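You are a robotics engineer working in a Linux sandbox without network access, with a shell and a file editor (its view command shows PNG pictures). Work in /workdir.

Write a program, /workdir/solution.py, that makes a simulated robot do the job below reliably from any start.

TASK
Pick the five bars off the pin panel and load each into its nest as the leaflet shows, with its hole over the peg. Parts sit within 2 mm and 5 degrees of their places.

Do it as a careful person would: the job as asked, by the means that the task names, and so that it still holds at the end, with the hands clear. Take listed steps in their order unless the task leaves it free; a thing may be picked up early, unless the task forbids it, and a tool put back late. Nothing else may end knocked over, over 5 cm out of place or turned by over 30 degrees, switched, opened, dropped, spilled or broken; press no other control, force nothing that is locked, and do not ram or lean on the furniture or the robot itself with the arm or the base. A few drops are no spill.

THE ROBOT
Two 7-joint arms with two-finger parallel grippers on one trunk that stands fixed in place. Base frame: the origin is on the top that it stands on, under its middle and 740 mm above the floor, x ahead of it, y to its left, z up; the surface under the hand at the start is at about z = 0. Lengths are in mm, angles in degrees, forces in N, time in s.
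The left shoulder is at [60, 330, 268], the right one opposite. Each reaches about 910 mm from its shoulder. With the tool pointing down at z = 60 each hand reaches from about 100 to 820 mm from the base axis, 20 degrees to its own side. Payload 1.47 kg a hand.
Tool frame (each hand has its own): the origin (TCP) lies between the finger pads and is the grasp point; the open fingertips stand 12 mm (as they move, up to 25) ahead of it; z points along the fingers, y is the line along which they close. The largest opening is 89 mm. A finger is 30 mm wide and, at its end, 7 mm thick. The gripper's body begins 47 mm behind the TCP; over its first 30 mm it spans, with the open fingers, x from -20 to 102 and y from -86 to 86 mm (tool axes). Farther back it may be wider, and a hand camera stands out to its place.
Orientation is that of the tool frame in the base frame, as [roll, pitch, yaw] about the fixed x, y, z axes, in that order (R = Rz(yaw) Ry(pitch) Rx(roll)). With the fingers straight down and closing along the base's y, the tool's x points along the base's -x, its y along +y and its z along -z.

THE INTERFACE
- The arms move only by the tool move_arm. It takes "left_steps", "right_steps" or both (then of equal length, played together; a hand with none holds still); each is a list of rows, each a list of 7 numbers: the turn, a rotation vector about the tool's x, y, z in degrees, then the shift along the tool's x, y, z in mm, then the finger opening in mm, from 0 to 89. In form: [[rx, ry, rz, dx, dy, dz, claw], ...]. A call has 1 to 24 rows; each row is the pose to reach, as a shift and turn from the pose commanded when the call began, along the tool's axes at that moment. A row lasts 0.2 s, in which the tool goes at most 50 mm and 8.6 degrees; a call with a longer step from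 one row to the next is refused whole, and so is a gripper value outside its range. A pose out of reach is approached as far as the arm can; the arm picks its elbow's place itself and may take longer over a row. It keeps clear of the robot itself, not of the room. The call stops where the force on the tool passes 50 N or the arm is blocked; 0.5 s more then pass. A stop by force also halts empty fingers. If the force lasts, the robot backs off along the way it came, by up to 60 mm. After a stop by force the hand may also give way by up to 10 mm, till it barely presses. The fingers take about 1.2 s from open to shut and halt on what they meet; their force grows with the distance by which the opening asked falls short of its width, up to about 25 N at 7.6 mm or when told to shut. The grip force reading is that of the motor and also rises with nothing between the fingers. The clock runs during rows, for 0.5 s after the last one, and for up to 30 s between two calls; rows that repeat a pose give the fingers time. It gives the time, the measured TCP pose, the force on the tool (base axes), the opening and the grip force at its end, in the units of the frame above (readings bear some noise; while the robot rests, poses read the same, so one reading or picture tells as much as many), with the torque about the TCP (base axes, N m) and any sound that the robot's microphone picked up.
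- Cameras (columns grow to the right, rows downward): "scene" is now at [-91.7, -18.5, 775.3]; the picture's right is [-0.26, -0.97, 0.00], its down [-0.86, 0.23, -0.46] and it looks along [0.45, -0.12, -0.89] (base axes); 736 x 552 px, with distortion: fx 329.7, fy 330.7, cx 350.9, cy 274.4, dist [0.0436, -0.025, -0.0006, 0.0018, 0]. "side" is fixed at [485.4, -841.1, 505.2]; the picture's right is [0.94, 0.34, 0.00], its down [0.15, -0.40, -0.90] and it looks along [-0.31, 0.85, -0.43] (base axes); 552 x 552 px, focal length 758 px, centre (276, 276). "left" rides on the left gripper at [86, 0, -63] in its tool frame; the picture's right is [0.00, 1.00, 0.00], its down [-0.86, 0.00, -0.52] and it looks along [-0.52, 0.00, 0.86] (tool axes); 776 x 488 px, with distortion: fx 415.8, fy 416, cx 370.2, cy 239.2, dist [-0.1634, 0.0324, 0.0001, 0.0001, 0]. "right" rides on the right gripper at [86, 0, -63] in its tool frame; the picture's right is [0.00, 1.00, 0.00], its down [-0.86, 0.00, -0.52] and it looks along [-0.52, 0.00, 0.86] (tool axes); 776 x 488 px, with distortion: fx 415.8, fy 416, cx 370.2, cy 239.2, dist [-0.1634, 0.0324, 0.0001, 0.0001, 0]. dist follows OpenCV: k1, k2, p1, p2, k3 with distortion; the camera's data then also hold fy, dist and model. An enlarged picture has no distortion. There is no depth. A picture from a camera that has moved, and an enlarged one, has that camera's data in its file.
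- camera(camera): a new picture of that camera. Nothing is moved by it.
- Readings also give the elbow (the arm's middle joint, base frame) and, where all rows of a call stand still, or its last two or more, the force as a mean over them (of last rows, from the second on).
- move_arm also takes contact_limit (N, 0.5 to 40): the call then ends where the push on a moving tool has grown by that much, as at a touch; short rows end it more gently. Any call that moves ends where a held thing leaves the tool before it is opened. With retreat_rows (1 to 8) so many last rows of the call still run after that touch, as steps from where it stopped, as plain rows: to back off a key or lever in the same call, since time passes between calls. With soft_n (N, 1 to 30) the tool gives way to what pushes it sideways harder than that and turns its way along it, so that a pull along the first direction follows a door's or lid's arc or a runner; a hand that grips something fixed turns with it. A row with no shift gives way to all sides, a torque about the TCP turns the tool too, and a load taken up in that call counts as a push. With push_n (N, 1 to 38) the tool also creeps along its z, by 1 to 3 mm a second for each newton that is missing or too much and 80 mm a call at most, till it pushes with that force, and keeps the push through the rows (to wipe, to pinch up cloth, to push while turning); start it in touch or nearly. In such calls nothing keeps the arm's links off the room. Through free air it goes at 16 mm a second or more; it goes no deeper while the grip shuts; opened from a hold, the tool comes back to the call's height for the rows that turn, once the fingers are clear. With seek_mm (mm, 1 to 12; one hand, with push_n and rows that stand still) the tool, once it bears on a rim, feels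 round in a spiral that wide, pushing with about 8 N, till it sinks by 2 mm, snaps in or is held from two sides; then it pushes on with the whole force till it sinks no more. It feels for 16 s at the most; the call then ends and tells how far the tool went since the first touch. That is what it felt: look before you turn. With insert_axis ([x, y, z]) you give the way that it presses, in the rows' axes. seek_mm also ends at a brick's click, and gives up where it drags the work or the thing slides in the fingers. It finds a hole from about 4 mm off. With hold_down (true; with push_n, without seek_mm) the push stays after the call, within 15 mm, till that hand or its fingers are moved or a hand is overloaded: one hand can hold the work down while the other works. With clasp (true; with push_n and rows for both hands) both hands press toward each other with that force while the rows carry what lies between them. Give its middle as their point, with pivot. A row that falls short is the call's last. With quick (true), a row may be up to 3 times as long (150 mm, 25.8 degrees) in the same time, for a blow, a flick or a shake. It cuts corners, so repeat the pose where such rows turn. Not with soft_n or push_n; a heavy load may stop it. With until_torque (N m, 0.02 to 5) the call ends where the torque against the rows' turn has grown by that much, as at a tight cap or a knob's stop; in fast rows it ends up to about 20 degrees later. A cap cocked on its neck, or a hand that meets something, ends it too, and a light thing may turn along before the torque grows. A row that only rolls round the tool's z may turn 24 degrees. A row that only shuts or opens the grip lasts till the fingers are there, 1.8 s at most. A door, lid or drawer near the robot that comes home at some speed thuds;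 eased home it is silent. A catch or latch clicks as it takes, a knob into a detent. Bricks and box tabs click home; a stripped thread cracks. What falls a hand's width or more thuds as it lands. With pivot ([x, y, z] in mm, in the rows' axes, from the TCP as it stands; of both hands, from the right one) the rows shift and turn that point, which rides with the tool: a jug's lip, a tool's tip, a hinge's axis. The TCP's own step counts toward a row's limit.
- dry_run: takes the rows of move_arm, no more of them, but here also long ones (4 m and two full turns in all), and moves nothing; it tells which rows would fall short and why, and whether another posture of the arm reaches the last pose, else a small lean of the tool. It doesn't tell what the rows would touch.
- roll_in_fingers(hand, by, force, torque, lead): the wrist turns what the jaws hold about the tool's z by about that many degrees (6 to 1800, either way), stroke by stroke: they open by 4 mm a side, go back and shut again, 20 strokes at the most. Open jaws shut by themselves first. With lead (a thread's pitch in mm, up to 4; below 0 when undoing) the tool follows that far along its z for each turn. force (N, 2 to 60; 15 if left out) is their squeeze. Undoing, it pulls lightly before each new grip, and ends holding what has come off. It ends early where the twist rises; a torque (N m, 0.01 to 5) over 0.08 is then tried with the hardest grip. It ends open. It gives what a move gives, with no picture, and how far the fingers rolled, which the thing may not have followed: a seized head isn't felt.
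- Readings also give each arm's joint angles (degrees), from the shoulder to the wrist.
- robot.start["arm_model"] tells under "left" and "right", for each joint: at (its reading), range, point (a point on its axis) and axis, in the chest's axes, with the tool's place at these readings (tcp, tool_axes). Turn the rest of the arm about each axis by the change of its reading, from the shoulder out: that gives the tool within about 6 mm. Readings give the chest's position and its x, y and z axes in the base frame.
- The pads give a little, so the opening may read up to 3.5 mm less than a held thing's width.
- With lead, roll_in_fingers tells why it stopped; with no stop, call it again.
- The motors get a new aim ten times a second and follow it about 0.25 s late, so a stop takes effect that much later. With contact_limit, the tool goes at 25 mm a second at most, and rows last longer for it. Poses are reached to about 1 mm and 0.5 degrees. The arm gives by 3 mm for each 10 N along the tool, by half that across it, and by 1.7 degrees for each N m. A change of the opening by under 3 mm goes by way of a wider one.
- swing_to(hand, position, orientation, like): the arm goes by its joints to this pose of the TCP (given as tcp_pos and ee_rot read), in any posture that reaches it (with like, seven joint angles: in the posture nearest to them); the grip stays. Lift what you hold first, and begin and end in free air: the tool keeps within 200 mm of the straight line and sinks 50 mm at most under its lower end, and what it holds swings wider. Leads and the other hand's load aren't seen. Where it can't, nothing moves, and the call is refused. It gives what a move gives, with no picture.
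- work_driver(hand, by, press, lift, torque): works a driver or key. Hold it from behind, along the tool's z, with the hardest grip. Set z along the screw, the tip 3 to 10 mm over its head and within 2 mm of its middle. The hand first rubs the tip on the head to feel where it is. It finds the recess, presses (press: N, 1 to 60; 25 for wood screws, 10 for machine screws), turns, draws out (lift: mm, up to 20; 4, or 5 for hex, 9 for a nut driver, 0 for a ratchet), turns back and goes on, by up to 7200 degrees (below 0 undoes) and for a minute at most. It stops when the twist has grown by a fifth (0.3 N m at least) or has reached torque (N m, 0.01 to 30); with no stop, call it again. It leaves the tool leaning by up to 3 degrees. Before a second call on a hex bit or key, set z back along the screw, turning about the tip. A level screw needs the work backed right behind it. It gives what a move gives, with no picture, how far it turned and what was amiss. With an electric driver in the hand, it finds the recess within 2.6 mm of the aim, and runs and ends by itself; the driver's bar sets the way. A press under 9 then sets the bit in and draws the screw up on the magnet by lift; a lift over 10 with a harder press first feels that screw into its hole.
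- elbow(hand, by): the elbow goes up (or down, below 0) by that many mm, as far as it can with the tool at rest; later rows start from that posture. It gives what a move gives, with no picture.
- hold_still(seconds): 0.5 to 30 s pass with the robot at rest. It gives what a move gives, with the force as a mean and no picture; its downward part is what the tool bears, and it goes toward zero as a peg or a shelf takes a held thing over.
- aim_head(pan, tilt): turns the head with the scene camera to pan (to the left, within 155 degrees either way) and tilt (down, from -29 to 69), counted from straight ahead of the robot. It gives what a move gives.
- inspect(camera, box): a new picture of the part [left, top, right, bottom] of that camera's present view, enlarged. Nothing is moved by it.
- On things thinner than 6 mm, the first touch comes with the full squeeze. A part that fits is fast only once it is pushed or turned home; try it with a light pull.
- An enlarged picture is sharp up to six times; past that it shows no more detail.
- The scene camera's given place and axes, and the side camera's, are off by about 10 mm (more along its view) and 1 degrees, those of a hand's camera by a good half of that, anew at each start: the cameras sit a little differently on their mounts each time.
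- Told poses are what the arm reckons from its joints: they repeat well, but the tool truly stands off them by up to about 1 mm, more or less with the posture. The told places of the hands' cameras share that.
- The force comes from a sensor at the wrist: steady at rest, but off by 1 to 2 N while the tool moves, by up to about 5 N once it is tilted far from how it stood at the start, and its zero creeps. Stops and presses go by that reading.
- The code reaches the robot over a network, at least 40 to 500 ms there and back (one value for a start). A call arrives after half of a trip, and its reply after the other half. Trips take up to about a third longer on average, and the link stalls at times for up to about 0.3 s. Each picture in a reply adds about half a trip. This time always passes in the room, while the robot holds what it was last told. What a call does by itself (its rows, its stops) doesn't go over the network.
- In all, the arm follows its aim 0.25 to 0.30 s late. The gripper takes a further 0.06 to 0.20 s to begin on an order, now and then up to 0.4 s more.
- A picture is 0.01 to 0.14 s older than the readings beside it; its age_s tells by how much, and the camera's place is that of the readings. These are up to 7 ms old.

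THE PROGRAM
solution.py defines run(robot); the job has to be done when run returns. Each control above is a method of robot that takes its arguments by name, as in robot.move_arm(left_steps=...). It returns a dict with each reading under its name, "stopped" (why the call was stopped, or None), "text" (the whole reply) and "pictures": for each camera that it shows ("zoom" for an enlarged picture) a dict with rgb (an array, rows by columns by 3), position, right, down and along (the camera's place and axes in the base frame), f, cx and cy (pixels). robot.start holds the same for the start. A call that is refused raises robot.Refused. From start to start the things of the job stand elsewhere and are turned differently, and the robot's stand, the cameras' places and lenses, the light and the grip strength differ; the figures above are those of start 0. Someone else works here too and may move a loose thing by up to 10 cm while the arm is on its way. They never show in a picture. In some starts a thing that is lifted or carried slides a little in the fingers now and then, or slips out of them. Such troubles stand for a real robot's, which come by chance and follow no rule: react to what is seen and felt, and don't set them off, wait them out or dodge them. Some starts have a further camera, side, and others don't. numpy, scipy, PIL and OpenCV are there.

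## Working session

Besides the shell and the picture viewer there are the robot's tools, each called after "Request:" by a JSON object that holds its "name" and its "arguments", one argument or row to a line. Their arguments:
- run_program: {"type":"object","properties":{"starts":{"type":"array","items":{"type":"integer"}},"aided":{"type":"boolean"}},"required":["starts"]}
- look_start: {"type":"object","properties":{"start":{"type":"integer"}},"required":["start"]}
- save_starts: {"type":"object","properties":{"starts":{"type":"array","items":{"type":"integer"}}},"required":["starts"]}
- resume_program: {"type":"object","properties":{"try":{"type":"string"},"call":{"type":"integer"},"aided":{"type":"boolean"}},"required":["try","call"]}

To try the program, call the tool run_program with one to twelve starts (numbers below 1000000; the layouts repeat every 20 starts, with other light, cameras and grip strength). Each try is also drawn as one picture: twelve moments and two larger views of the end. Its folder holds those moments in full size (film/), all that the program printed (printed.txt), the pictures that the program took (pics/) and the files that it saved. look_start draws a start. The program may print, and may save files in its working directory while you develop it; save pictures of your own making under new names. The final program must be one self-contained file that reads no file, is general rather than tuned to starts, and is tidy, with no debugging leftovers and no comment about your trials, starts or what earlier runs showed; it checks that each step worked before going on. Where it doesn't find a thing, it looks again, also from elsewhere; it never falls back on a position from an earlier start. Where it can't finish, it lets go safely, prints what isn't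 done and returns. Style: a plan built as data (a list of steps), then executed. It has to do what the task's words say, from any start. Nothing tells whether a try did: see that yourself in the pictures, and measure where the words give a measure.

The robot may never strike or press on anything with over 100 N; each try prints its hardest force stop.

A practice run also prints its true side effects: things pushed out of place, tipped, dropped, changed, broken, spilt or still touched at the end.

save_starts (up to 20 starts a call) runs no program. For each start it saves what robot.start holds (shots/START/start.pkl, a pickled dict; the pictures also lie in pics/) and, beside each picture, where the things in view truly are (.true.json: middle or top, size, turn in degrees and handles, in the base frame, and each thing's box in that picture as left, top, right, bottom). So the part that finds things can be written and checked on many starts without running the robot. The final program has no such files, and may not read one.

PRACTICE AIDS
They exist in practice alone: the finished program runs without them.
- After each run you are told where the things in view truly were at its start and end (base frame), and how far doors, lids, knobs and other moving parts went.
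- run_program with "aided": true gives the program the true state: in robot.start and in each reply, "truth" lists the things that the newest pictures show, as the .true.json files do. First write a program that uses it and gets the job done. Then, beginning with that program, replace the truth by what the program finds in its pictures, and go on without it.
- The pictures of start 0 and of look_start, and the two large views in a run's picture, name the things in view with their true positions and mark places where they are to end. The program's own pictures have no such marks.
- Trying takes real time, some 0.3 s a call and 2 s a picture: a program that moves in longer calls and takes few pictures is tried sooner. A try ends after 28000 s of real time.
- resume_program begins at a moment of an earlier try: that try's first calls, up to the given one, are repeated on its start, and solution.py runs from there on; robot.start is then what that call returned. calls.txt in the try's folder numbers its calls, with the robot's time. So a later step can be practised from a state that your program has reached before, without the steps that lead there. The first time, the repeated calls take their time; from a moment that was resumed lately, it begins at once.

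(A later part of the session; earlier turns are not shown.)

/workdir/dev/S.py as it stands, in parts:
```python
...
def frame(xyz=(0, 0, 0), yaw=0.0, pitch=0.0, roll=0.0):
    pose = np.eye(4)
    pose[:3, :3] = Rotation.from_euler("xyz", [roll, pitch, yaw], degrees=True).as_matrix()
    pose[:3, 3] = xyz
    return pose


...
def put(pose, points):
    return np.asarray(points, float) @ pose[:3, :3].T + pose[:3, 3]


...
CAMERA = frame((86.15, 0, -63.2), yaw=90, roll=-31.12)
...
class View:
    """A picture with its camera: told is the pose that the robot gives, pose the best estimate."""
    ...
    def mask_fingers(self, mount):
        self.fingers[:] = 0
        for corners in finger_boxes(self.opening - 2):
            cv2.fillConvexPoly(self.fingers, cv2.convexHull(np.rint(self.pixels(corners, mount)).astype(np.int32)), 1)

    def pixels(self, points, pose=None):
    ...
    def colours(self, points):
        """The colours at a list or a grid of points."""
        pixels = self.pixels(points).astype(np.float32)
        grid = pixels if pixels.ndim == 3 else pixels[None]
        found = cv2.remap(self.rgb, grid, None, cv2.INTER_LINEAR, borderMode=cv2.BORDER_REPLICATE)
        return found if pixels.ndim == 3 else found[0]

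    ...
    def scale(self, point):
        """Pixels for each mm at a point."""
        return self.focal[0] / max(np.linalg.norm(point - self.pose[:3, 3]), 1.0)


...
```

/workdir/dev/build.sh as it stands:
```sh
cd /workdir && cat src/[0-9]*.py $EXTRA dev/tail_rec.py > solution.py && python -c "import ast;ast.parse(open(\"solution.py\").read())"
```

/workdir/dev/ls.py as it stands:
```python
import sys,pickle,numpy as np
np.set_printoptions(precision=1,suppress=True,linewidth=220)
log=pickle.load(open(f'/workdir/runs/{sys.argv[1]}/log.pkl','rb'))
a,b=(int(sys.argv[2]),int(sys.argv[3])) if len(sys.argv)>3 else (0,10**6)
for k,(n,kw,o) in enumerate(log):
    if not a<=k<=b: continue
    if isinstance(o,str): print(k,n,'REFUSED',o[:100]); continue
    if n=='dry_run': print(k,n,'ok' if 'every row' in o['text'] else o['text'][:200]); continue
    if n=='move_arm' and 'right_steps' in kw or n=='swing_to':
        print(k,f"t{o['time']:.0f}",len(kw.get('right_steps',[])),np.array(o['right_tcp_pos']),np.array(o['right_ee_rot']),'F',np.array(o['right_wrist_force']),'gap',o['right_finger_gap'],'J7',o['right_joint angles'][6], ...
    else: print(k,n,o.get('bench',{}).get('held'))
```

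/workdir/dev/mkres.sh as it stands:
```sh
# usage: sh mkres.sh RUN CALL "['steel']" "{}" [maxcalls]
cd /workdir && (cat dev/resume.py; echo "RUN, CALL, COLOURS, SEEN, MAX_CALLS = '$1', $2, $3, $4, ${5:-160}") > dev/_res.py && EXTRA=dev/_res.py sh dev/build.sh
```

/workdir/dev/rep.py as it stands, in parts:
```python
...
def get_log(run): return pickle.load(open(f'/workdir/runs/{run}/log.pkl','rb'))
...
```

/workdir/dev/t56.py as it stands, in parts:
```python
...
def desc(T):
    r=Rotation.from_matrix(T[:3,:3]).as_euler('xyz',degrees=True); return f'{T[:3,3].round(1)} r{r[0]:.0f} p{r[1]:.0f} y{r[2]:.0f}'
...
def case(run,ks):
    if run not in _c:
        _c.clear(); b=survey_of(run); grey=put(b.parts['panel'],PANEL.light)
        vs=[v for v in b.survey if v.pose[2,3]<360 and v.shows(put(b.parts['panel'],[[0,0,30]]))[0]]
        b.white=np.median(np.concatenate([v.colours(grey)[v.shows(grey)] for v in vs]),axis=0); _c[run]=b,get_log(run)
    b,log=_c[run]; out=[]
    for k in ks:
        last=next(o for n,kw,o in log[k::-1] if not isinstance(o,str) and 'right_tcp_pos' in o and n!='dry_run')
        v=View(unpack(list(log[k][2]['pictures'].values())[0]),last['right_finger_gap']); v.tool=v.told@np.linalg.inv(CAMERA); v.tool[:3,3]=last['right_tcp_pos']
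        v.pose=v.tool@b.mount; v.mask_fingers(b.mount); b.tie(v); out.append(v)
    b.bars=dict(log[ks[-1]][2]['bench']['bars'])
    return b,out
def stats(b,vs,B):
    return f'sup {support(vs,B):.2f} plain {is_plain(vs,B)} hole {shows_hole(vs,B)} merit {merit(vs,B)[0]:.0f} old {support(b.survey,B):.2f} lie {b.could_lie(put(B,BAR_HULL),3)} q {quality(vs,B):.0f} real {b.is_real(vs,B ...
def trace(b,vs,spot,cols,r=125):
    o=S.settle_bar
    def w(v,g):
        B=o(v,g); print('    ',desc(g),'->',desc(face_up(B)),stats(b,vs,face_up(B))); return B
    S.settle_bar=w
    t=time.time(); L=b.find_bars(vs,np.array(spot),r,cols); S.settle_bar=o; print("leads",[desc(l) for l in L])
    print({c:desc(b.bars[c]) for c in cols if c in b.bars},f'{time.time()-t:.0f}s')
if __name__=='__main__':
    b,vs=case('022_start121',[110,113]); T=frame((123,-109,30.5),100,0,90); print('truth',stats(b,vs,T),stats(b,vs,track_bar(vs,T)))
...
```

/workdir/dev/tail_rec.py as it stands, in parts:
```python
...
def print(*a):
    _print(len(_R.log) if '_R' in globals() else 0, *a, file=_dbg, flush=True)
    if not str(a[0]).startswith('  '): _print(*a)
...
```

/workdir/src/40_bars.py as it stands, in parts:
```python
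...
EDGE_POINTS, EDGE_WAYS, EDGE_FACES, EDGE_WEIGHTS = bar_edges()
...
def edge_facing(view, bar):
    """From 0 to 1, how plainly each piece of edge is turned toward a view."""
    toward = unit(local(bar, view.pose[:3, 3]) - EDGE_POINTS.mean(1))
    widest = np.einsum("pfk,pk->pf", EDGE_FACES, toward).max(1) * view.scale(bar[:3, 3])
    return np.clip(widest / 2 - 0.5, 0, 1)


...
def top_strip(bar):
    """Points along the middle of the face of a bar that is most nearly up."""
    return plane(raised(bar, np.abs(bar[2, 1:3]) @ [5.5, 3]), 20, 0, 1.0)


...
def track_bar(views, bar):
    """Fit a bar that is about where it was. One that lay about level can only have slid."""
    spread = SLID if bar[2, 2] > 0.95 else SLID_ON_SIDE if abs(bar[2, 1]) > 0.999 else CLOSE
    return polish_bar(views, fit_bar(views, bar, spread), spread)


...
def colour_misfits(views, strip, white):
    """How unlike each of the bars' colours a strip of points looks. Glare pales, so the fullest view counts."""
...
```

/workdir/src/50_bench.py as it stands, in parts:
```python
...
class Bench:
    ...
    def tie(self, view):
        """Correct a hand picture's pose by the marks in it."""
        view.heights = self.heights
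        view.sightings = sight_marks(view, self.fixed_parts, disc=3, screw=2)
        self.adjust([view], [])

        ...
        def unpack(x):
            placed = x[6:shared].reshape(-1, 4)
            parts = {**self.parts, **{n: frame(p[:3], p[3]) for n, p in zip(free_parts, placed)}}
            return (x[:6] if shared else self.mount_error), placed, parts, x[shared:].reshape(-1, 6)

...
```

View /workdir/runs/023_start121/film.png

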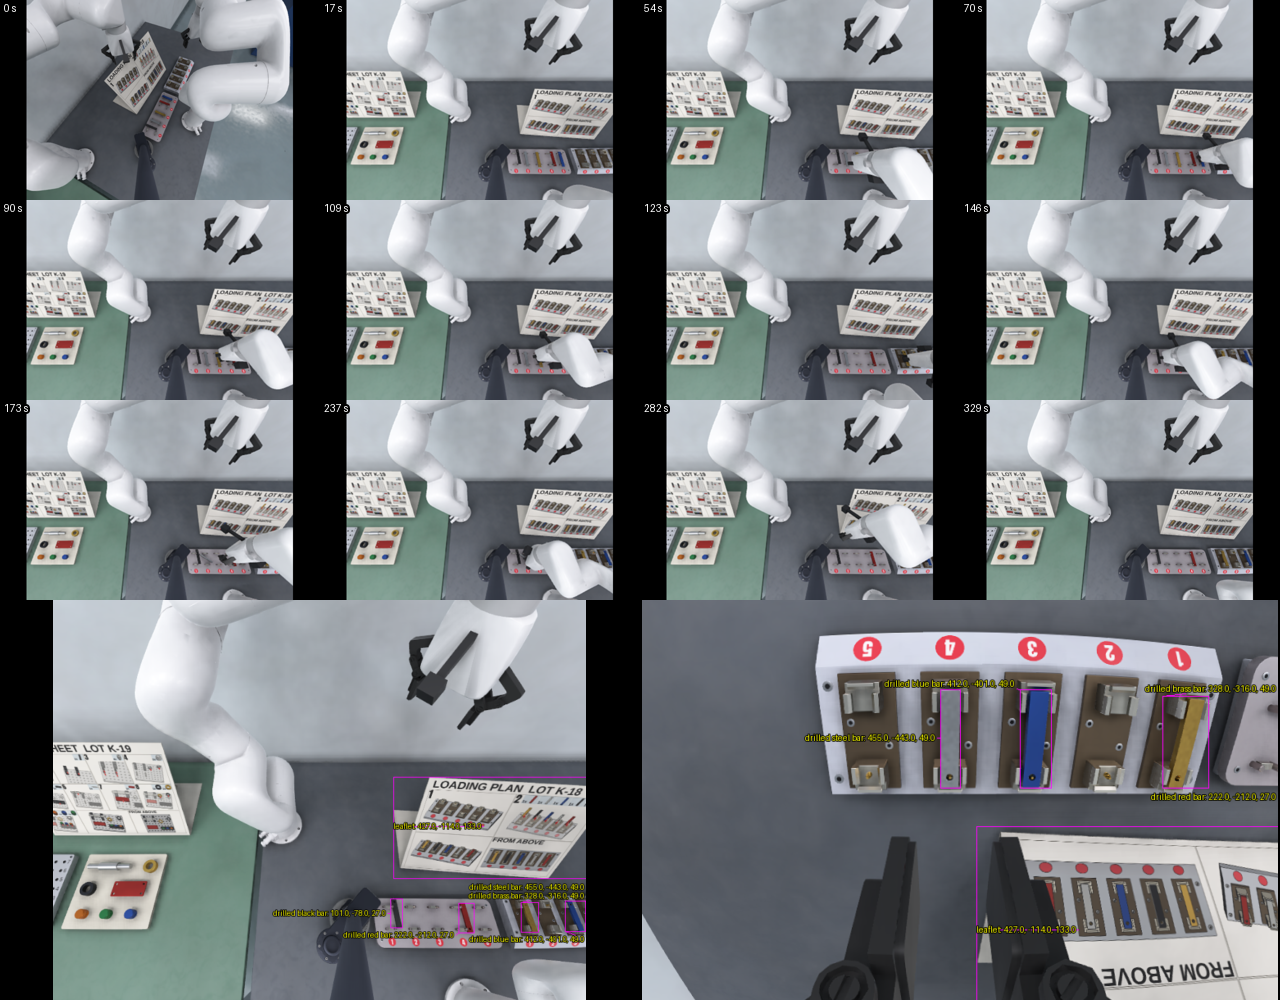

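```bash
cd /workdir/dev; sh mkres.sh 022_start121 456 "['black']" "{}"; sed -n '450,460p' ../runs/022_start121/calls.txt; ls ../runs/023_start121/pics | tail -3
```

```text
450 1148.7 s dry_run
451 1154.4 s move_arm
452 1155.6 s move_arm
453 1158.1 s move_arm
454 1159.8 s swing_to
455 1159.9 s dry_run
456 1161.7 s move_arm
457 1161.8 s camera
458 1161.9 s dry_run
459 1163.5 s move_arm
460 1163.6 s camera
209_zoom.png
214_right.json
214_right.png
```

```bash
cd /workdir/dev; (OMP_NUM_THREADS=1 nohup python fd.py > fd_new.txt 2>&1 &) ; sleep 5; cd /workdir; tail -3 solution.py | head -0; grep -n "^RUN" solution.py
```

```text
1797:RUN, CALL, COLOURS, SEEN, MAX_CALLS = '022_start121', 456, ['black'], {}, 160
```

Request:
{"name": "resume_program", "arguments": {
  "try": "022_start121",
  "call": 452
}}

```text
start 121: the program ran to its end; ended at 1261 s after 55 calls; force stops 0; side effects: none; picture: runs/024_start121/film.png
truly, at the start (base frame, mm): drilled brass bar middle [161.0, -158.0, 34.0], turned 135.0 degrees; drilled black bar middle [102.0, -79.0, 27.0], turned -43.0 degrees; drilled blue bar middle [247.0, -240.0, 34.0], turned -45.0 degrees; drilled steel bar middle [120.0, -113.0, 34.0], turned 135.0 degrees; drilled red bar middle [222.0, -212.0, 27.0], turned 136.0 degrees; leaflet middle [427.0, -114.0, 133.0], turned -49.0 degrees
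truly, at the end (base frame, mm): drilled brass bar middle [328.0, -316.0, 49.0], turned -45.0 degrees; drilled black bar middle [175.0, 37.0, 3.0], turned -125.0 degrees; drilled blue bar middle [412.0, -401.0, 49.0], turned -45.0 degrees; drilled steel bar middle [122.0, -109.0, 31.0], turned -112.0 degrees; drilled red bar middle [222.0, -212.0, 27.0], turned 136.0 degrees; leaflet middle [427.0, -114.0, 133.0], turned -49.0 degrees
the black bar does not lie as it seemed; trying again
the black bar does not lie as it seemed; trying again
the black bar does not lie as it seemed; trying again
the black bar does not lie as it seemed; trying again
the black bar does not lie as it seemed; trying again
the black bar does not lie as it seemed; trying again
the black bar does not lie as it seemed; trying again
the black bar does not lie as it seemed; trying again
could not load black: the fingers have no room at the black bar
unloaded ['steel', 'red', 'black']
```

```bash
cd /workdir; cat runs/024_start121/debug.txt; cat dev/fd_new.txt; cat dev/lm.py
```

```text
9    lead False [ 121.46 -109.32   28.68] [-80.69   0.35 -80.41]
12    found black [ 125.53 -109.46   29.67] [ 77.     0.94 -80.45]
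12   pick black z 29.7 tip [13.5 -0.1 -0. ] lean 6 13.0 to None
16    refit black [-0.1  -0.25 -0.55  5.51  0.22 -0.16] 0.75 1.0 4.07
21    refit black [ 1.8  -1.03  0.41 -3.    0.01 -0.49] 1.0 0.96 5.83
21 the black bar does not lie as it seemed; trying again
22   pick black z 28.3 tip [12.   0.7  0. ] lean 6 13.0 to None
26    refit black [ 3.22 -1.05 -0.09  0.47  0.1   0.13] 0.75 1.0 inf
26 the black bar does not lie as it seemed; trying again
27   pick black z 27.2 tip [7.5 0.7 0. ] lean 0 13.0 to None
31    refit black [-2.46  0.4   0.08 -0.2  -0.07 -0.71] 0.75 1.0 inf
31 the black bar does not lie as it seemed; trying again
32   pick black z 27.6 tip [10.5  0.7  0. ] lean 0 13.0 to None
36    refit black [-1.33 -0.46 -0.07  0.42  0.03 -0.59] 0.75 1.0 inf
36 the black bar does not lie as it seemed; trying again
37   pick black z 27.2 tip [12.   1.5  0. ] lean 6 13.0 to None
41    refit black [ 2.13 -1.4  -0.15  0.73  0.09 -0.17] 0.75 1.0 inf
41 the black bar does not lie as it seemed; trying again
42   pick black z 25.7 tip [10.5  4.7  0. ] lean 12 13.0 to None
46    refit black [ 1.65 -0.75 -0.26  0.85  0.07  0.17] 0.75 1.0 inf
46 the black bar does not lie as it seemed; trying again
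46   pick black z 24.8 tip [9.  5.5 0. ] lean 12 13.0 to None
50    refit black [-0.02 -1.22  0.05  0.36 -0.02 -0.3 ] 0.75 0.5 inf
50 the black bar does not lie as it seemed; trying again
50   pick black z 23.6 tip [9.  6.3 0. ] lean 12 13.0 to None
54    refit black [ 0.06 -0.89 -0.13 -0.03 -0.03 -0.21] 0.75 0.5 inf
54 the black bar does not lie as it seemed; trying again
55 could not load black: the fingers have no room at the black bar
56 unloaded ['steel', 'red', 'black']
0 40 125 blue  tilt 180 [28.0, 34.0] 4s ok  [-0.6  0.2  0.2] dyaw -0 z 28.2 34.2 leads []
1 40 170 black tilt 0 [0.0, 6.0] 5s ok  [-0.7 -0.   0. ] dyaw 0 z -0.0 6.0 leads []
2 40 214 black tilt 180 [0.0, 6.0] 6s ok  [-0.6 -1.  -0. ] dyaw -0 z -0.0 6.0 leads []
3 40 431 steel tilt 0 [32.0, 38.0] 6s ok  [-0.9 -0.7  0.1] dyaw -0 z 32.0 38.2 leads []
4 40 467 red   tilt 180 [0.0, 6.0] 5s ok  [-1.  -0.4  0. ] dyaw -0 z -0.0 6.0 leads []
5 40 487 red   tilt 90 [0.0, 13.0] 22s ok  [-1.  -0.2 -0.5] dyaw -6 z -0.0 13.0 leads []
6 40 910 brass tilt 0 [24.0, 30.0] 5s ok  [-0.5 -0.8 -0.1] dyaw 0 z 23.9 29.9 leads []
7 41 54 blue  tilt 0 [0.0, 6.0] 5s ok  [ 0.6 -0.6 -0. ] dyaw -0 z -0.0 6.0 leads []
8 41 87 blue  tilt 0 [31.0, 37.0] 5s ok  [ 0.6  0.  -0. ] dyaw -0 z 30.9 37.0 leads []
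9 41 161 brass tilt 38 [0.0, 48.0] 17s BAD [ 3.8 -3.9  3. ] dyaw 0 z 4.0 50.0 leads ['BAD [ 45.5 -84.8  22.1] dyaw -', 'BAD [  68.2 -108.7   17.4] dya', 'BAD [  84.4 -126.8   14.1] dya']
10 41 709 steel tilt 23 [24.0, 44.0] 16s BAD [ 0.6 -0.7  2.2] dyaw 2 z 24.0 48.4 leads []
11 41 741 red   tilt 0 [24.0, 30.0] 6s ok  [ 0.6 -0.2 -0. ] dyaw -1 z 23.9 30.0 leads []
12 41 768 red   tilt 0 [24.0, 30.0] 5s ok  [ 0.2  0.  -0. ] dyaw 0 z 24.0 30.0 leads []
13 41 799 black tilt 172 [24.0, 39.0] 18s ok  [ 0.5  0.  -0.6] dyaw -1 z 23.5 39.4 leads []
14 41 869 black tilt 41 [31.0, 44.0] 21s ok  [ 0.8  0.1 -0.8] dyaw -0 z 30.5 43.8 leads []
15 43 125 blue  tilt 0 [32.0, 38.0] 6s ok  [ 0.  -0.6 -0.1] dyaw -0 z 31.9 37.9 leads []
16 43 156 black tilt 15 [24.0, 38.0] 5s ok  [-0.4  0.1 -0.3] dyaw 1 z 23.4 38.0 leads []
17 43 185 black tilt 32 [25.0, 43.0] 19s ok  [ 0.6  0.4 -0.4] dyaw 3 z 24.8 42.4 leads ['BAD [ 71.7 -65.6  -1.3] dyaw 1', 'BAD [ 8.6 -4.8 -6.5] dyaw 2 z ']
18 43 483 steel tilt 0 [24.0, 30.0] 5s ok  [-0.   0.5 -0. ] dyaw -0 z 23.9 30.0 leads []
19 43 555 red   tilt 0 [0.0, 6.0] 5s ok  [0.4 0.1 0. ] dyaw -0 z -0.0 6.0 leads []
20 43 592 red   tilt 0 [0.0, 6.0] 5s ok  [ 0.   0.4 -0. ] dyaw -0 z -0.0 6.0 leads []
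21 43 618 brass tilt 180 [24.0, 30.0] 6s ok  [ 0.5 -0.3 -0.1] dyaw 0 z 23.9 30.0 leads []
22 44 43 brass tilt 0 [37.0, 43.0] 7s ok  [ 0.1 -0.1  0. ] dyaw -0 z 36.9 43.1 leads []
23 44 100 steel tilt 176 [24.0, 34.0] 6s BAD [-0.3  0.7 -2. ] dyaw -0 z 23.8 30.2 leads []
24 44 139 steel tilt 0 [31.0, 37.0] 6s ok  [-0.1  0.3 -0.1] dyaw -0 z 30.9 37.0 leads []
25 44 222 red   tilt 0 [0.0, 6.0] 5s ok  [-0.4  0.6 -0. ] dyaw -0 z -0.0 6.0 leads []
26 44 247 red   tilt 0 [0.0, 6.0] 6s ok  [-0.   0.4 -0. ] dyaw -0 z -0.0 6.0 leads []
27 44 545 blue  tilt 0 [0.0, 6.0] 7s ok  [-0.6  0.2 -0. ] dyaw 0 z -0.0 6.0 leads []
28 44 567 blue  tilt 0 [0.0, 6.0] 6s ok  [-0.   0.3 -0. ] dyaw 0 z -0.0 6.0 leads []
29 44 825 black tilt 93 [24.0, 46.0] 19s ok  [-0.1  0.  -0.1] dyaw 64 z 24.3 45.4 leads ['BAD [  -2.  -131.7   13.5] dya', 'BAD [111.5 -57.6 -27.8] dyaw 8']
30 46 155 blue  tilt 0 [24.0, 30.0] 5s ok  [ 0.2  0.6 -0.1] dyaw 0 z 23.9 29.9 leads []
31 46 221 blue  tilt 0 [0.0, 6.0] 5s ok  [-0.1 -0.2 -0.1] dyaw 0 z -0.1 5.9 leads []
32 46 324 steel tilt 6 [30.0, 44.0] 5s ok  [ 0.4  0.1 -0.2] dyaw -1 z 30.1 43.5 leads []
33 46 348 steel tilt 180 [0.0, 6.0] 6s ok  [-0.7 -0.4 -0.4] dyaw -1 z -1.4 6.6 leads []
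34 46 402 black tilt 0 [0.0, 6.0] 19s MISS leads ['BAD [ 48.9 -24.9  36.3] dyaw 1', 'BAD [ 7.   4.6 14.7] dyaw -1 z']
35 46 517 red   tilt 19 [46.0, 61.0] 5s BAD [-0.3 -0.4  1. ] dyaw 2 z 46.4 63.5 leads []
36 46 538 red   tilt 0 [32.0, 38.0] 5s ok  [-0.7  0.1 -0.1] dyaw 0 z 31.9 37.9 leads []
37 46 627 brass tilt 180 [31.0, 37.0] 4s ok  [-0.1  0.1 -0. ] dyaw -1 z 31.0 37.0 leads []
38 46 681 brass tilt 0 [24.0, 30.0] 5s ok  [-0.5  0.2 -0. ] dyaw -0 z 24.0 30.0 leads []
39 53 39 brass tilt 90 [24.0, 37.0] 17s ok  [-0.4 -0.4 -0.5] dyaw 173 z 24.0 37.1 leads []
40 53 625 black tilt 7 [24.0, 38.0] 5s ok  [-0.1 -0.3  0. ] dyaw 1 z 23.9 38.2 leads []
41 53 648 red   tilt 24 [28.0, 39.0] 5s ok  [-0.2  0.3  0.3] dyaw 0 z 27.8 38.9 leads []
42 53 686 blue  tilt 0 [0.0, 6.0] 4s ok  [-0.6 -0.6 -0. ] dyaw 0 z -0.0 6.0 leads []
43 53 723 blue  tilt 180 [0.0, 6.0] 4s ok  [-0.7  0.1  0. ] dyaw -0 z -0.0 6.1 leads []
import sys,pickle,cv2,numpy as np
# lm.py run out cols scale [indices]
log=pickle.load(open(f'/workdir/runs/{sys.argv[1]}/log.pkl','rb'))
want=[int(a) for a in sys.argv[5:]]
ims=[]
for k,(n,kw,o) in enumerate(log):
    if n in('camera','inspect') and (not want or k in want):
        for c,p in o['pictures'].items():
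            i=cv2.imdecode(p['rgb'],1)[...,::-1].copy()
            sc=float(sys.argv[4])*776/i.shape[1]
            i=cv2.resize(i,None,fx=sc,fy=sc,interpolation=cv2.INTER_AREA if sc<1 else cv2.INTER_CUBIC)
            cv2.putText(i,str(k),(4,16),0,0.55,(0,255,255),2); ims.append(i)
cols=int(sys.argv[3])
H=max(i.shape[0] for i in ims); W=max(i.shape[1] for i in ims)
m=np.zeros(((len(ims)+cols-1)//cols*H,cols*W,3),np.uint8)
for k,i in enumerate(ims): m[k//cols*H:k//cols*H+i.shape[0],k%cols*W:k%cols*W+i.shape[1]]=i
cv2.imwrite(sys.argv[2],m); print(m.shape)
```

```bash
cd /workdir; python dev/ls.py 024_start121 0 22 | cut -c1-170; python dev/lm.py 024_start121 pics/a.png 2 1.0 4 8 11 15
```

```text
0 start None
1 t1156 9 [127.7 -53.  359.7] [-180.   -10.9   78.3] F [1.2 0.  0.1] gap 88.7 J7 1.0  
2 t1158 0 [101.5  25.3 359.9] [180.   16.2  76. ] F [1.5 0.  0.5] gap 88.7 J7 7.3  
3 dry_run ok
4 t1160 5 [102.8  24.7 222.9] [-179.8   15.8   76.1] F [1.6 0.4 0.8] gap 88.7 J7 6.0  
5 camera None
6 dry_run ok
7 t1162 5 [166.5 -91.1 184.4] [-179.8   -8.4   76.2] F [1.2 0.5 0.6] gap 88.7 J7 -0.6  
8 camera None
9 dry_run ok
10 t1185 4 [ 217.3 -137.   115.5] [180.   -8.1  99.7] F [1.3 0.3 0.5] gap 88.7 J7 -34.6  
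11 camera None
12 dry_run ok
13 t1216 4 [ 146.  -116.8  109.5] [-167.3    4.8  100.9] F [1.4 0.3 0.5] gap 13.1 J7 -27.6  
14 dry_run ok
15 camera None
16 t1219 7 [ 133.6 -119.9   67.8] [-172.3    4.9  100.5] F [1.4 0.1 0.7] gap 13.1 J7 -22.7  
17 t1220 3 [ 133.9 -120.6   69.2] [-172.3    4.9  100.5] F [1.2 0.4 0.2] gap 13.1 J7 -22.8  
18 t1222 3 [ 133.4 -120.7   68.5] [-172.3    4.9  100.5] F [1.4 0.6 0.5] gap 13.1 J7 -22.8  
19 t1223 3 [ 133.3 -119.4   68.1] [-172.3    4.9  100.5] F [1.3 0.2 0.1] gap 13.1 J7 -22.9  
20 camera None
21 t1225 4 [ 133.5 -120.3  111.6] [-172.4    4.8  100.5] F [ 1.5  0.1 -0.2] gap 13.1 J7 -21.1  
22 dry_run ok
(976, 1552, 3)
```

View /workdir/pics/a.png

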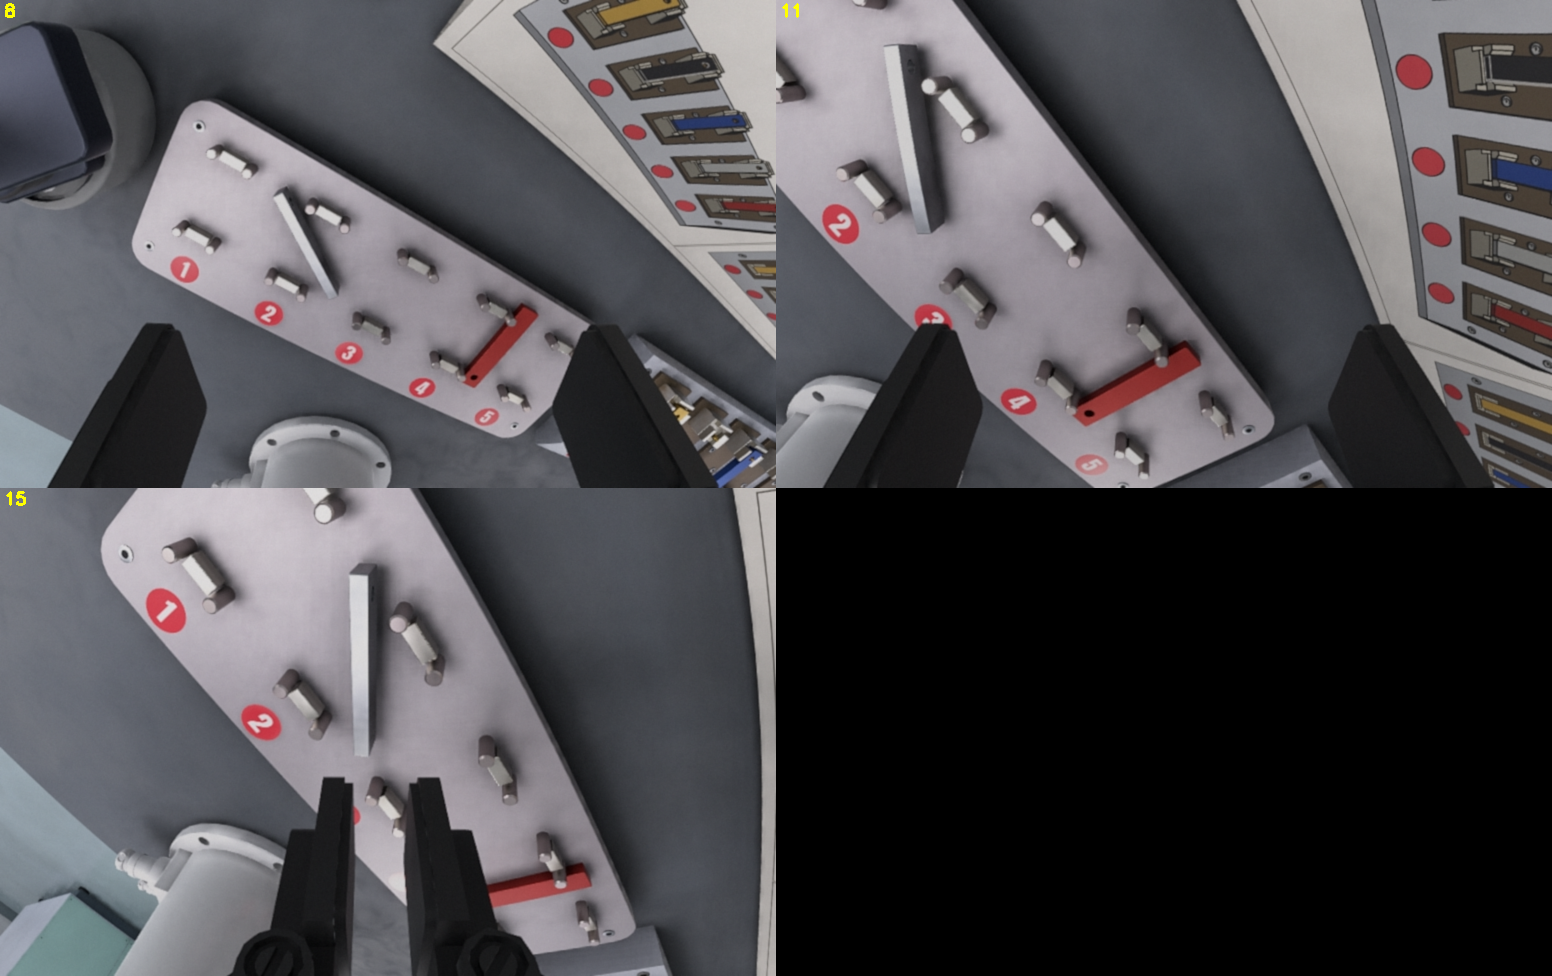

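```bash
cd /workdir/dev; cat > t58.py <<'E'
from t56 import *
import t56
def rcase(base,run,ks):
    b,_=case(base,[110]) if base=='022_start121' else (None,None); log=get_log(run); out=[]
    for k in ks:
        last=next(o for n,kw,o in log[k::-1] if not isinstance(o,str) and 'right_tcp_pos' in o and n!='dry_run')
        v=View(unpack(list(log[k][2]['pictures'].values())[0]),last['right_finger_gap']); v.tool=v.told@np.linalg.inv(CAMERA); v.tool[:3,3]=last['right_tcp_pos']
        v.pose=v.tool@b.mount; v.mask_fingers(b.mount); b.tie(v); out.append(v)
    b.bars=dict(log[ks[-1]][2]['bench']['bars'])
    return b,out
def draw(vs,Bs,out,half=75,z=3):
    ims=[]
    for v in vs:
        c=v.pixels(Bs[0][:3,3]); h=int(half*v.scale(Bs[0][:3,3])/1.6); M=np.array([[1,0,h-c[0]],[0,1,h-c[1]]])*(250/h)
        im=cv2.warpAffine(v.rgb,M,(500,500),flags=cv2.INTER_CUBIC).clip(0,255).astype(np.uint8)[...,::-1].copy()
        for B,col in zip(Bs,[(0,255,0),(0,0,255),(255,0,0)]):
            for p in v.pixels(put(B,EDGE_POINTS[edge_facing(v,B)>0.3].reshape(-1,3))): cv2.circle(im,tuple(np.rint(M@np.r_[p,1]).astype(int)),1,col,-1)
        ims.append(im)
    cv2.imwrite(out,np.hstack(ims))
if __name__=='__main__':
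    b,vs=rcase('022_start121','024_start121',[5,8,11]); T=track_bar(vs,frame((121,-109.5,30.5),100,0,90)); print('truth',desc(T),stats(b,vs,T))
    for v in vs: print(colour_misfits([v],top_strip(T),b.white), np.median(v.colours(top_strip(T))[0],axis=0)/b.white)
    trace(b,vs,(121.5,-109.3,28.7),['black','steel'],30)
    draw(vs,[T]+[b.bars[c] for c in ('black','steel') if c in b.bars],'/workdir/pics/a.png')
E
python t58.py
```

```text
truth [ 121.2 -109.5   30.4] r90 p0 y100 sup 0.76 plain True hole False merit 79 old 0.19 lie True q 60 real False col ('steel', np.float64(0.10478812621596602))
{'red': np.float64(1.1585038129606318), 'brass': np.float64(0.6830391680275729), 'blue': np.float64(0.9371089482083313), 'black': np.float64(0.43137890370884197), 'steel': np.float64(0.08673700908646924)} [1.15 1.2  1.18]
{'red': np.float64(1.1638739307937485), 'brass': np.float64(0.6958118904075288), 'blue': np.float64(0.9743170459873457), 'black': np.float64(0.45999533893473865), 'steel': np.float64(0.19960965180734672)} [1.49 1.54 1.48]
{'red': np.float64(1.1593208850244023), 'brass': np.float64(0.6754593644867805), 'blue': np.float64(0.9917904990277064), 'black': np.float64(0.4635057952365246), 'steel': np.float64(0.20396017607258887)} [1.5  1.55 1.45]
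     [ 127.2 -108.4   31.5] r90 p0 y100 -> [ 125.6 -109.4   29.8] r77 p3 y-81 sup 0.90 plain True hole False merit 59 old 0.21 lie True q 48 real True col ('black', np.float64(0.08203628649251928))
     [ 128.1 -107.4   37.5] r135 p0 y100 -> [ 125.7 -109.4   30. ] r77 p2 y-81 sup 0.90 plain True hole False merit 59 old 0.20 lie True q 48 real True col ('black', np.float64(0.08178685856426735))
     [ 123.4 -110.3   24. ] r0 p0 y100 -> [ 121.1 -109.5   29.7] r87 p0 y100 sup 0.63 plain True hole False merit 84 old 0.15 lie True q 52 real False col ('steel', np.float64(0.09642842375078874))
     [ 124.2 -109.3   30. ] r45 p-0 y100 -> [ 121.6 -109.4   29.4] r-81 p1 y-80 sup 0.71 plain True hole False merit 92 old 0.14 lie True q 61 real False col ('steel', np.float64(0.09965373890712238))
     [ 122.2 -110.1   23.6] r0 p0 y100 -> [ 123.  -109.    22.3] r-14 p0 y100 sup 0.65 plain True hole False merit 47 old 0.10 lie False q 28 real False col ('black', np.float64(0.0818851372227923))
     [ 127.2 -107.5   27.4] r45 p-0 y100 -> [ 127.9 -106.8   30.2] r-21 p3 y-82 sup 0.61 plain True hole False merit 51 old 0.11 lie True q 27 real False col ('black', np.float64(0.04891567756717288))
     [ 127.2 -107.5   27.4] r135 p0 y100 -> [ 125.5 -109.4   29.5] r77 p2 y-81 sup 0.90 plain True hole False merit 59 old 0.22 lie True q 48 real True col ('black', np.float64(0.08162891419732093))
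     [ 127.2 -107.5   27.4] r90 p0 y100 -> [ 125.4 -109.4   29.4] r77 p2 y-81 sup 0.91 plain True hole False merit 57 old 0.24 lie False q 47 real False col ('black', np.float64(0.08138550818321189))
     [ 127.  -108.8   25.9] r90 p0 y100 -> [ 125.4 -109.4   29.3] r77 p2 y-81 sup 0.91 plain True hole False merit 57 old 0.21 lie False q 46 real False col ('black', np.float64(0.08148835226010163))
     [126.8 -99.3  44.3] r0 p44 y117 -> [ 129.3 -100.6   43.3] r43 p-54 y-67 sup 0.73 plain False hole False merit 51 old 0.38 lie False q 30 real False col ('black', np.float64(0.06285811281510442))
     [ 123.8 -108.6   29.6] r45 p-0 y100 -> [ 121.6 -109.4   29.4] r-81 p1 y-80 sup 0.71 plain True hole False merit 92 old 0.14 lie True q 61 real False col ('steel', np.float64(0.09965373890712238))
     [ 128.2 -104.4   39. ] r135 p0 y100 -> [ 125.7 -109.4   30. ] r77 p2 y-81 sup 0.90 plain True hole False merit 59 old 0.20 lie True q 48 real True col ('black', np.float64(0.08165252127154994))
     [ 119.2 -110.4   27. ] r90 p0 y100 -> [ 121.6 -109.4   29.3] r-81 p1 y-80 sup 0.71 plain True hole False merit 92 old 0.14 lie True q 61 real False col ('steel', np.float64(0.09942222068191163))
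     [ 119.2 -110.4   27. ] r45 p-0 y100 -> [ 125.7 -109.4   29.8] r77 p3 y-81 sup 0.90 plain True hole False merit 60 old 0.22 lie True q 48 real True col ('black', np.float64(0.08182283774597321))
     [ 115.8 -111.    29. ] r135 p0 y100 -> [ 121.  -109.5   30.2] r-88 p1 y100 sup 0.80 plain True hole False merit 79 old 0.18 lie True q 62 real False col ('steel', np.float64(0.10136047052167178))
     [ 120.3 -110.    28.8] r0 p9 y105 -> [ 128.1 -106.6   29.8] r-17 p3 y-81 sup 0.64 plain True hole False merit 55 old 0.13 lie True q 31 real False col ('black', np.float64(0.06822155956228047))
     [ 122.6 -108.9   33. ] r90 p0 y100 -> [ 125.7 -109.4   29.8] r77 p3 y-81 sup 0.90 plain True hole False merit 59 old 0.21 lie True q 48 real True col ('black', np.float64(0.08193294467358721))
     [ 125.4 -107.8   38. ] r0 p0 y100 -> [ 122.7 -108.9   30.8] r-27 p-4 y-77 sup 0.69 plain True hole False merit 64 old 0.15 lie True q 38 real False col ('steel', np.float64(0.1034042334769755))
     [ 122.6 -108.9   33. ] r45 p-0 y100 -> [ 121.6 -109.4   29.4] r-81 p1 y-80 sup 0.71 plain True hole False merit 92 old 0.15 lie True q 61 real False col ('steel', np.float64(0.09995790903060445))
     [ 121.9 -104.9   33. ] r135 p0 y100 -> [ 125.5 -109.4   29.5] r77 p2 y-81 sup 0.91 plain True hole False merit 57 old 0.21 lie False q 46 real False col ('black', np.float64(0.08165729285752527))
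     [ 130.  -108.8   40.6] r90 p-20 y95 -> [ 127.9 -108.5   37. ] r-79 p-23 y93 sup 0.59 plain False hole False merit 58 old 0.21 lie False q 30 real False col ('black', np.float64(0.09050315914211261))
     [ 129.9 -108.4   38.9] r135 p-11 y95 -> [ 125.6 -109.5   29.9] r76 p4 y-82 sup 0.92 plain True hole False merit 57 old 0.20 lie False q 46 real False col ('black', np.float64(0.08181380112359636))
     [ 130.  -108.6   39.8] r0 p-16 y95 -> [ 127.4 -108.4   34.4] r71 p6 y-83 sup 0.71 plain True hole False merit 65 old 0.16 lie True q 38 real False col ('black', np.float64(0.07410755743578026))
     [ 129.6 -105.5   39.1] r45 p0 y96 -> [ 128.  -106.7   30.4] r-22 p3 y-82 sup 0.62 plain True hole False merit 51 old 0.12 lie True q 27 real False col ('black', np.float64(0.04681350707575878))
     [132.1 -75.   25.5] r0 p0 y152 -> [144.5 -85.2  22.3] r-19 p5 y-33 sup 0.34 plain True hole False merit 24 old 0.33 lie False q 7 real False col ('steel', np.float64(0.0487717717128856))
     [132.5 -74.4  28. ] r90 p0 y152 -> [130.5 -78.8  25.1] r-70 p-2 y156 sup 0.47 plain False hole False merit 16 old 0.31 lie False q 7 real False col ('steel', np.float64(0.22247288994604708))
     [130.3 -70.4  29.4] r45 p-10 y149 -> [132.7 -72.8  26.7] r-33 p7 y-33 sup 0.39 plain True hole False merit 36 old 0.35 lie False q 12 real False col ('steel', np.float64(0.05450908067216503))
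     [150.2 -83.8  28. ] r135 p0 y152 -> [152.3 -89.6  32.2] r59 p5 y-19 sup 0.37 plain False hole False merit 51 old 0.22 lie True q 16 real False col ('steel', np.float64(0.07672465006975941))
     [146.6 -86.9  28.5] r0 p0 y156 -> [145.6 -89.1  25. ] r-26 p1 y160 sup 0.39 plain False hole False merit 39 old 0.24 lie False q 13 real False col ('steel', np.float64(0.06884364994093609))
     [146.6 -86.9  28.5] r90 p-10 y154 -> [144.  -92.2  24.1] r-76 p-6 y154 sup 0.58 plain False hole False merit 26 old 0.38 lie False q 13 real False col ('steel', np.float64(0.23740128393793425))
     [143.3 -85.1  29.9] r45 p-21 y151 -> [147.3 -91.7  23.6] r22 p-22 y147 sup 0.42 plain False hole False merit 33 old 0.38 lie False q 11 real False col ('steel', np.float64(0.04461094475044706))
     [159.2 -88.3  27.5] r135 p0 y156 -> [152.6 -89.2  33.5] r58 p4 y-20 sup 0.38 plain False hole False merit 49 old 0.21 lie True q 16 real False col ('steel', np.float64(0.07297529566502603))
     [ 102.3 -116.8   49.5] r0 p-13 y30 -> [ 104.  -114.4   49.3] r13 p-9 y32 sup 0.50 plain False hole True merit 33 old 0.40 lie False q 16 real False col ('steel', np.float64(0.1578661004379774))
     [ 116.4 -108.9   55.5] r45 p53 y42 -> [121.9 -98.8  34.7] r-77 p-59 y-114 sup 0.44 plain False hole False merit 22 old 0.40 lie False q 9 real False col ('steel', np.float64(0.04300991374278177))
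     [ 107.6 -110.6   45.9] r90 p9 y33 -> [ 108.  -112.5   44.3] r-63 p11 y51 sup 0.48 plain False hole False merit 38 old 0.44 lie True q 15 real False col ('steel', np.float64(0.06242557771711739))
     [ 114.6 -110.5   58.8] r135 p53 y42 -> [ 120.7 -106.3   48.8] r-9 p55 y50 sup 0.54 plain False hole False merit 28 old 0.41 lie False q 14 real False col ('steel', np.float64(0.03899854096016234))
leads []
{'black': '[ 125.5 -109.4   29.6] r77 p1 y-80'} 31s
```

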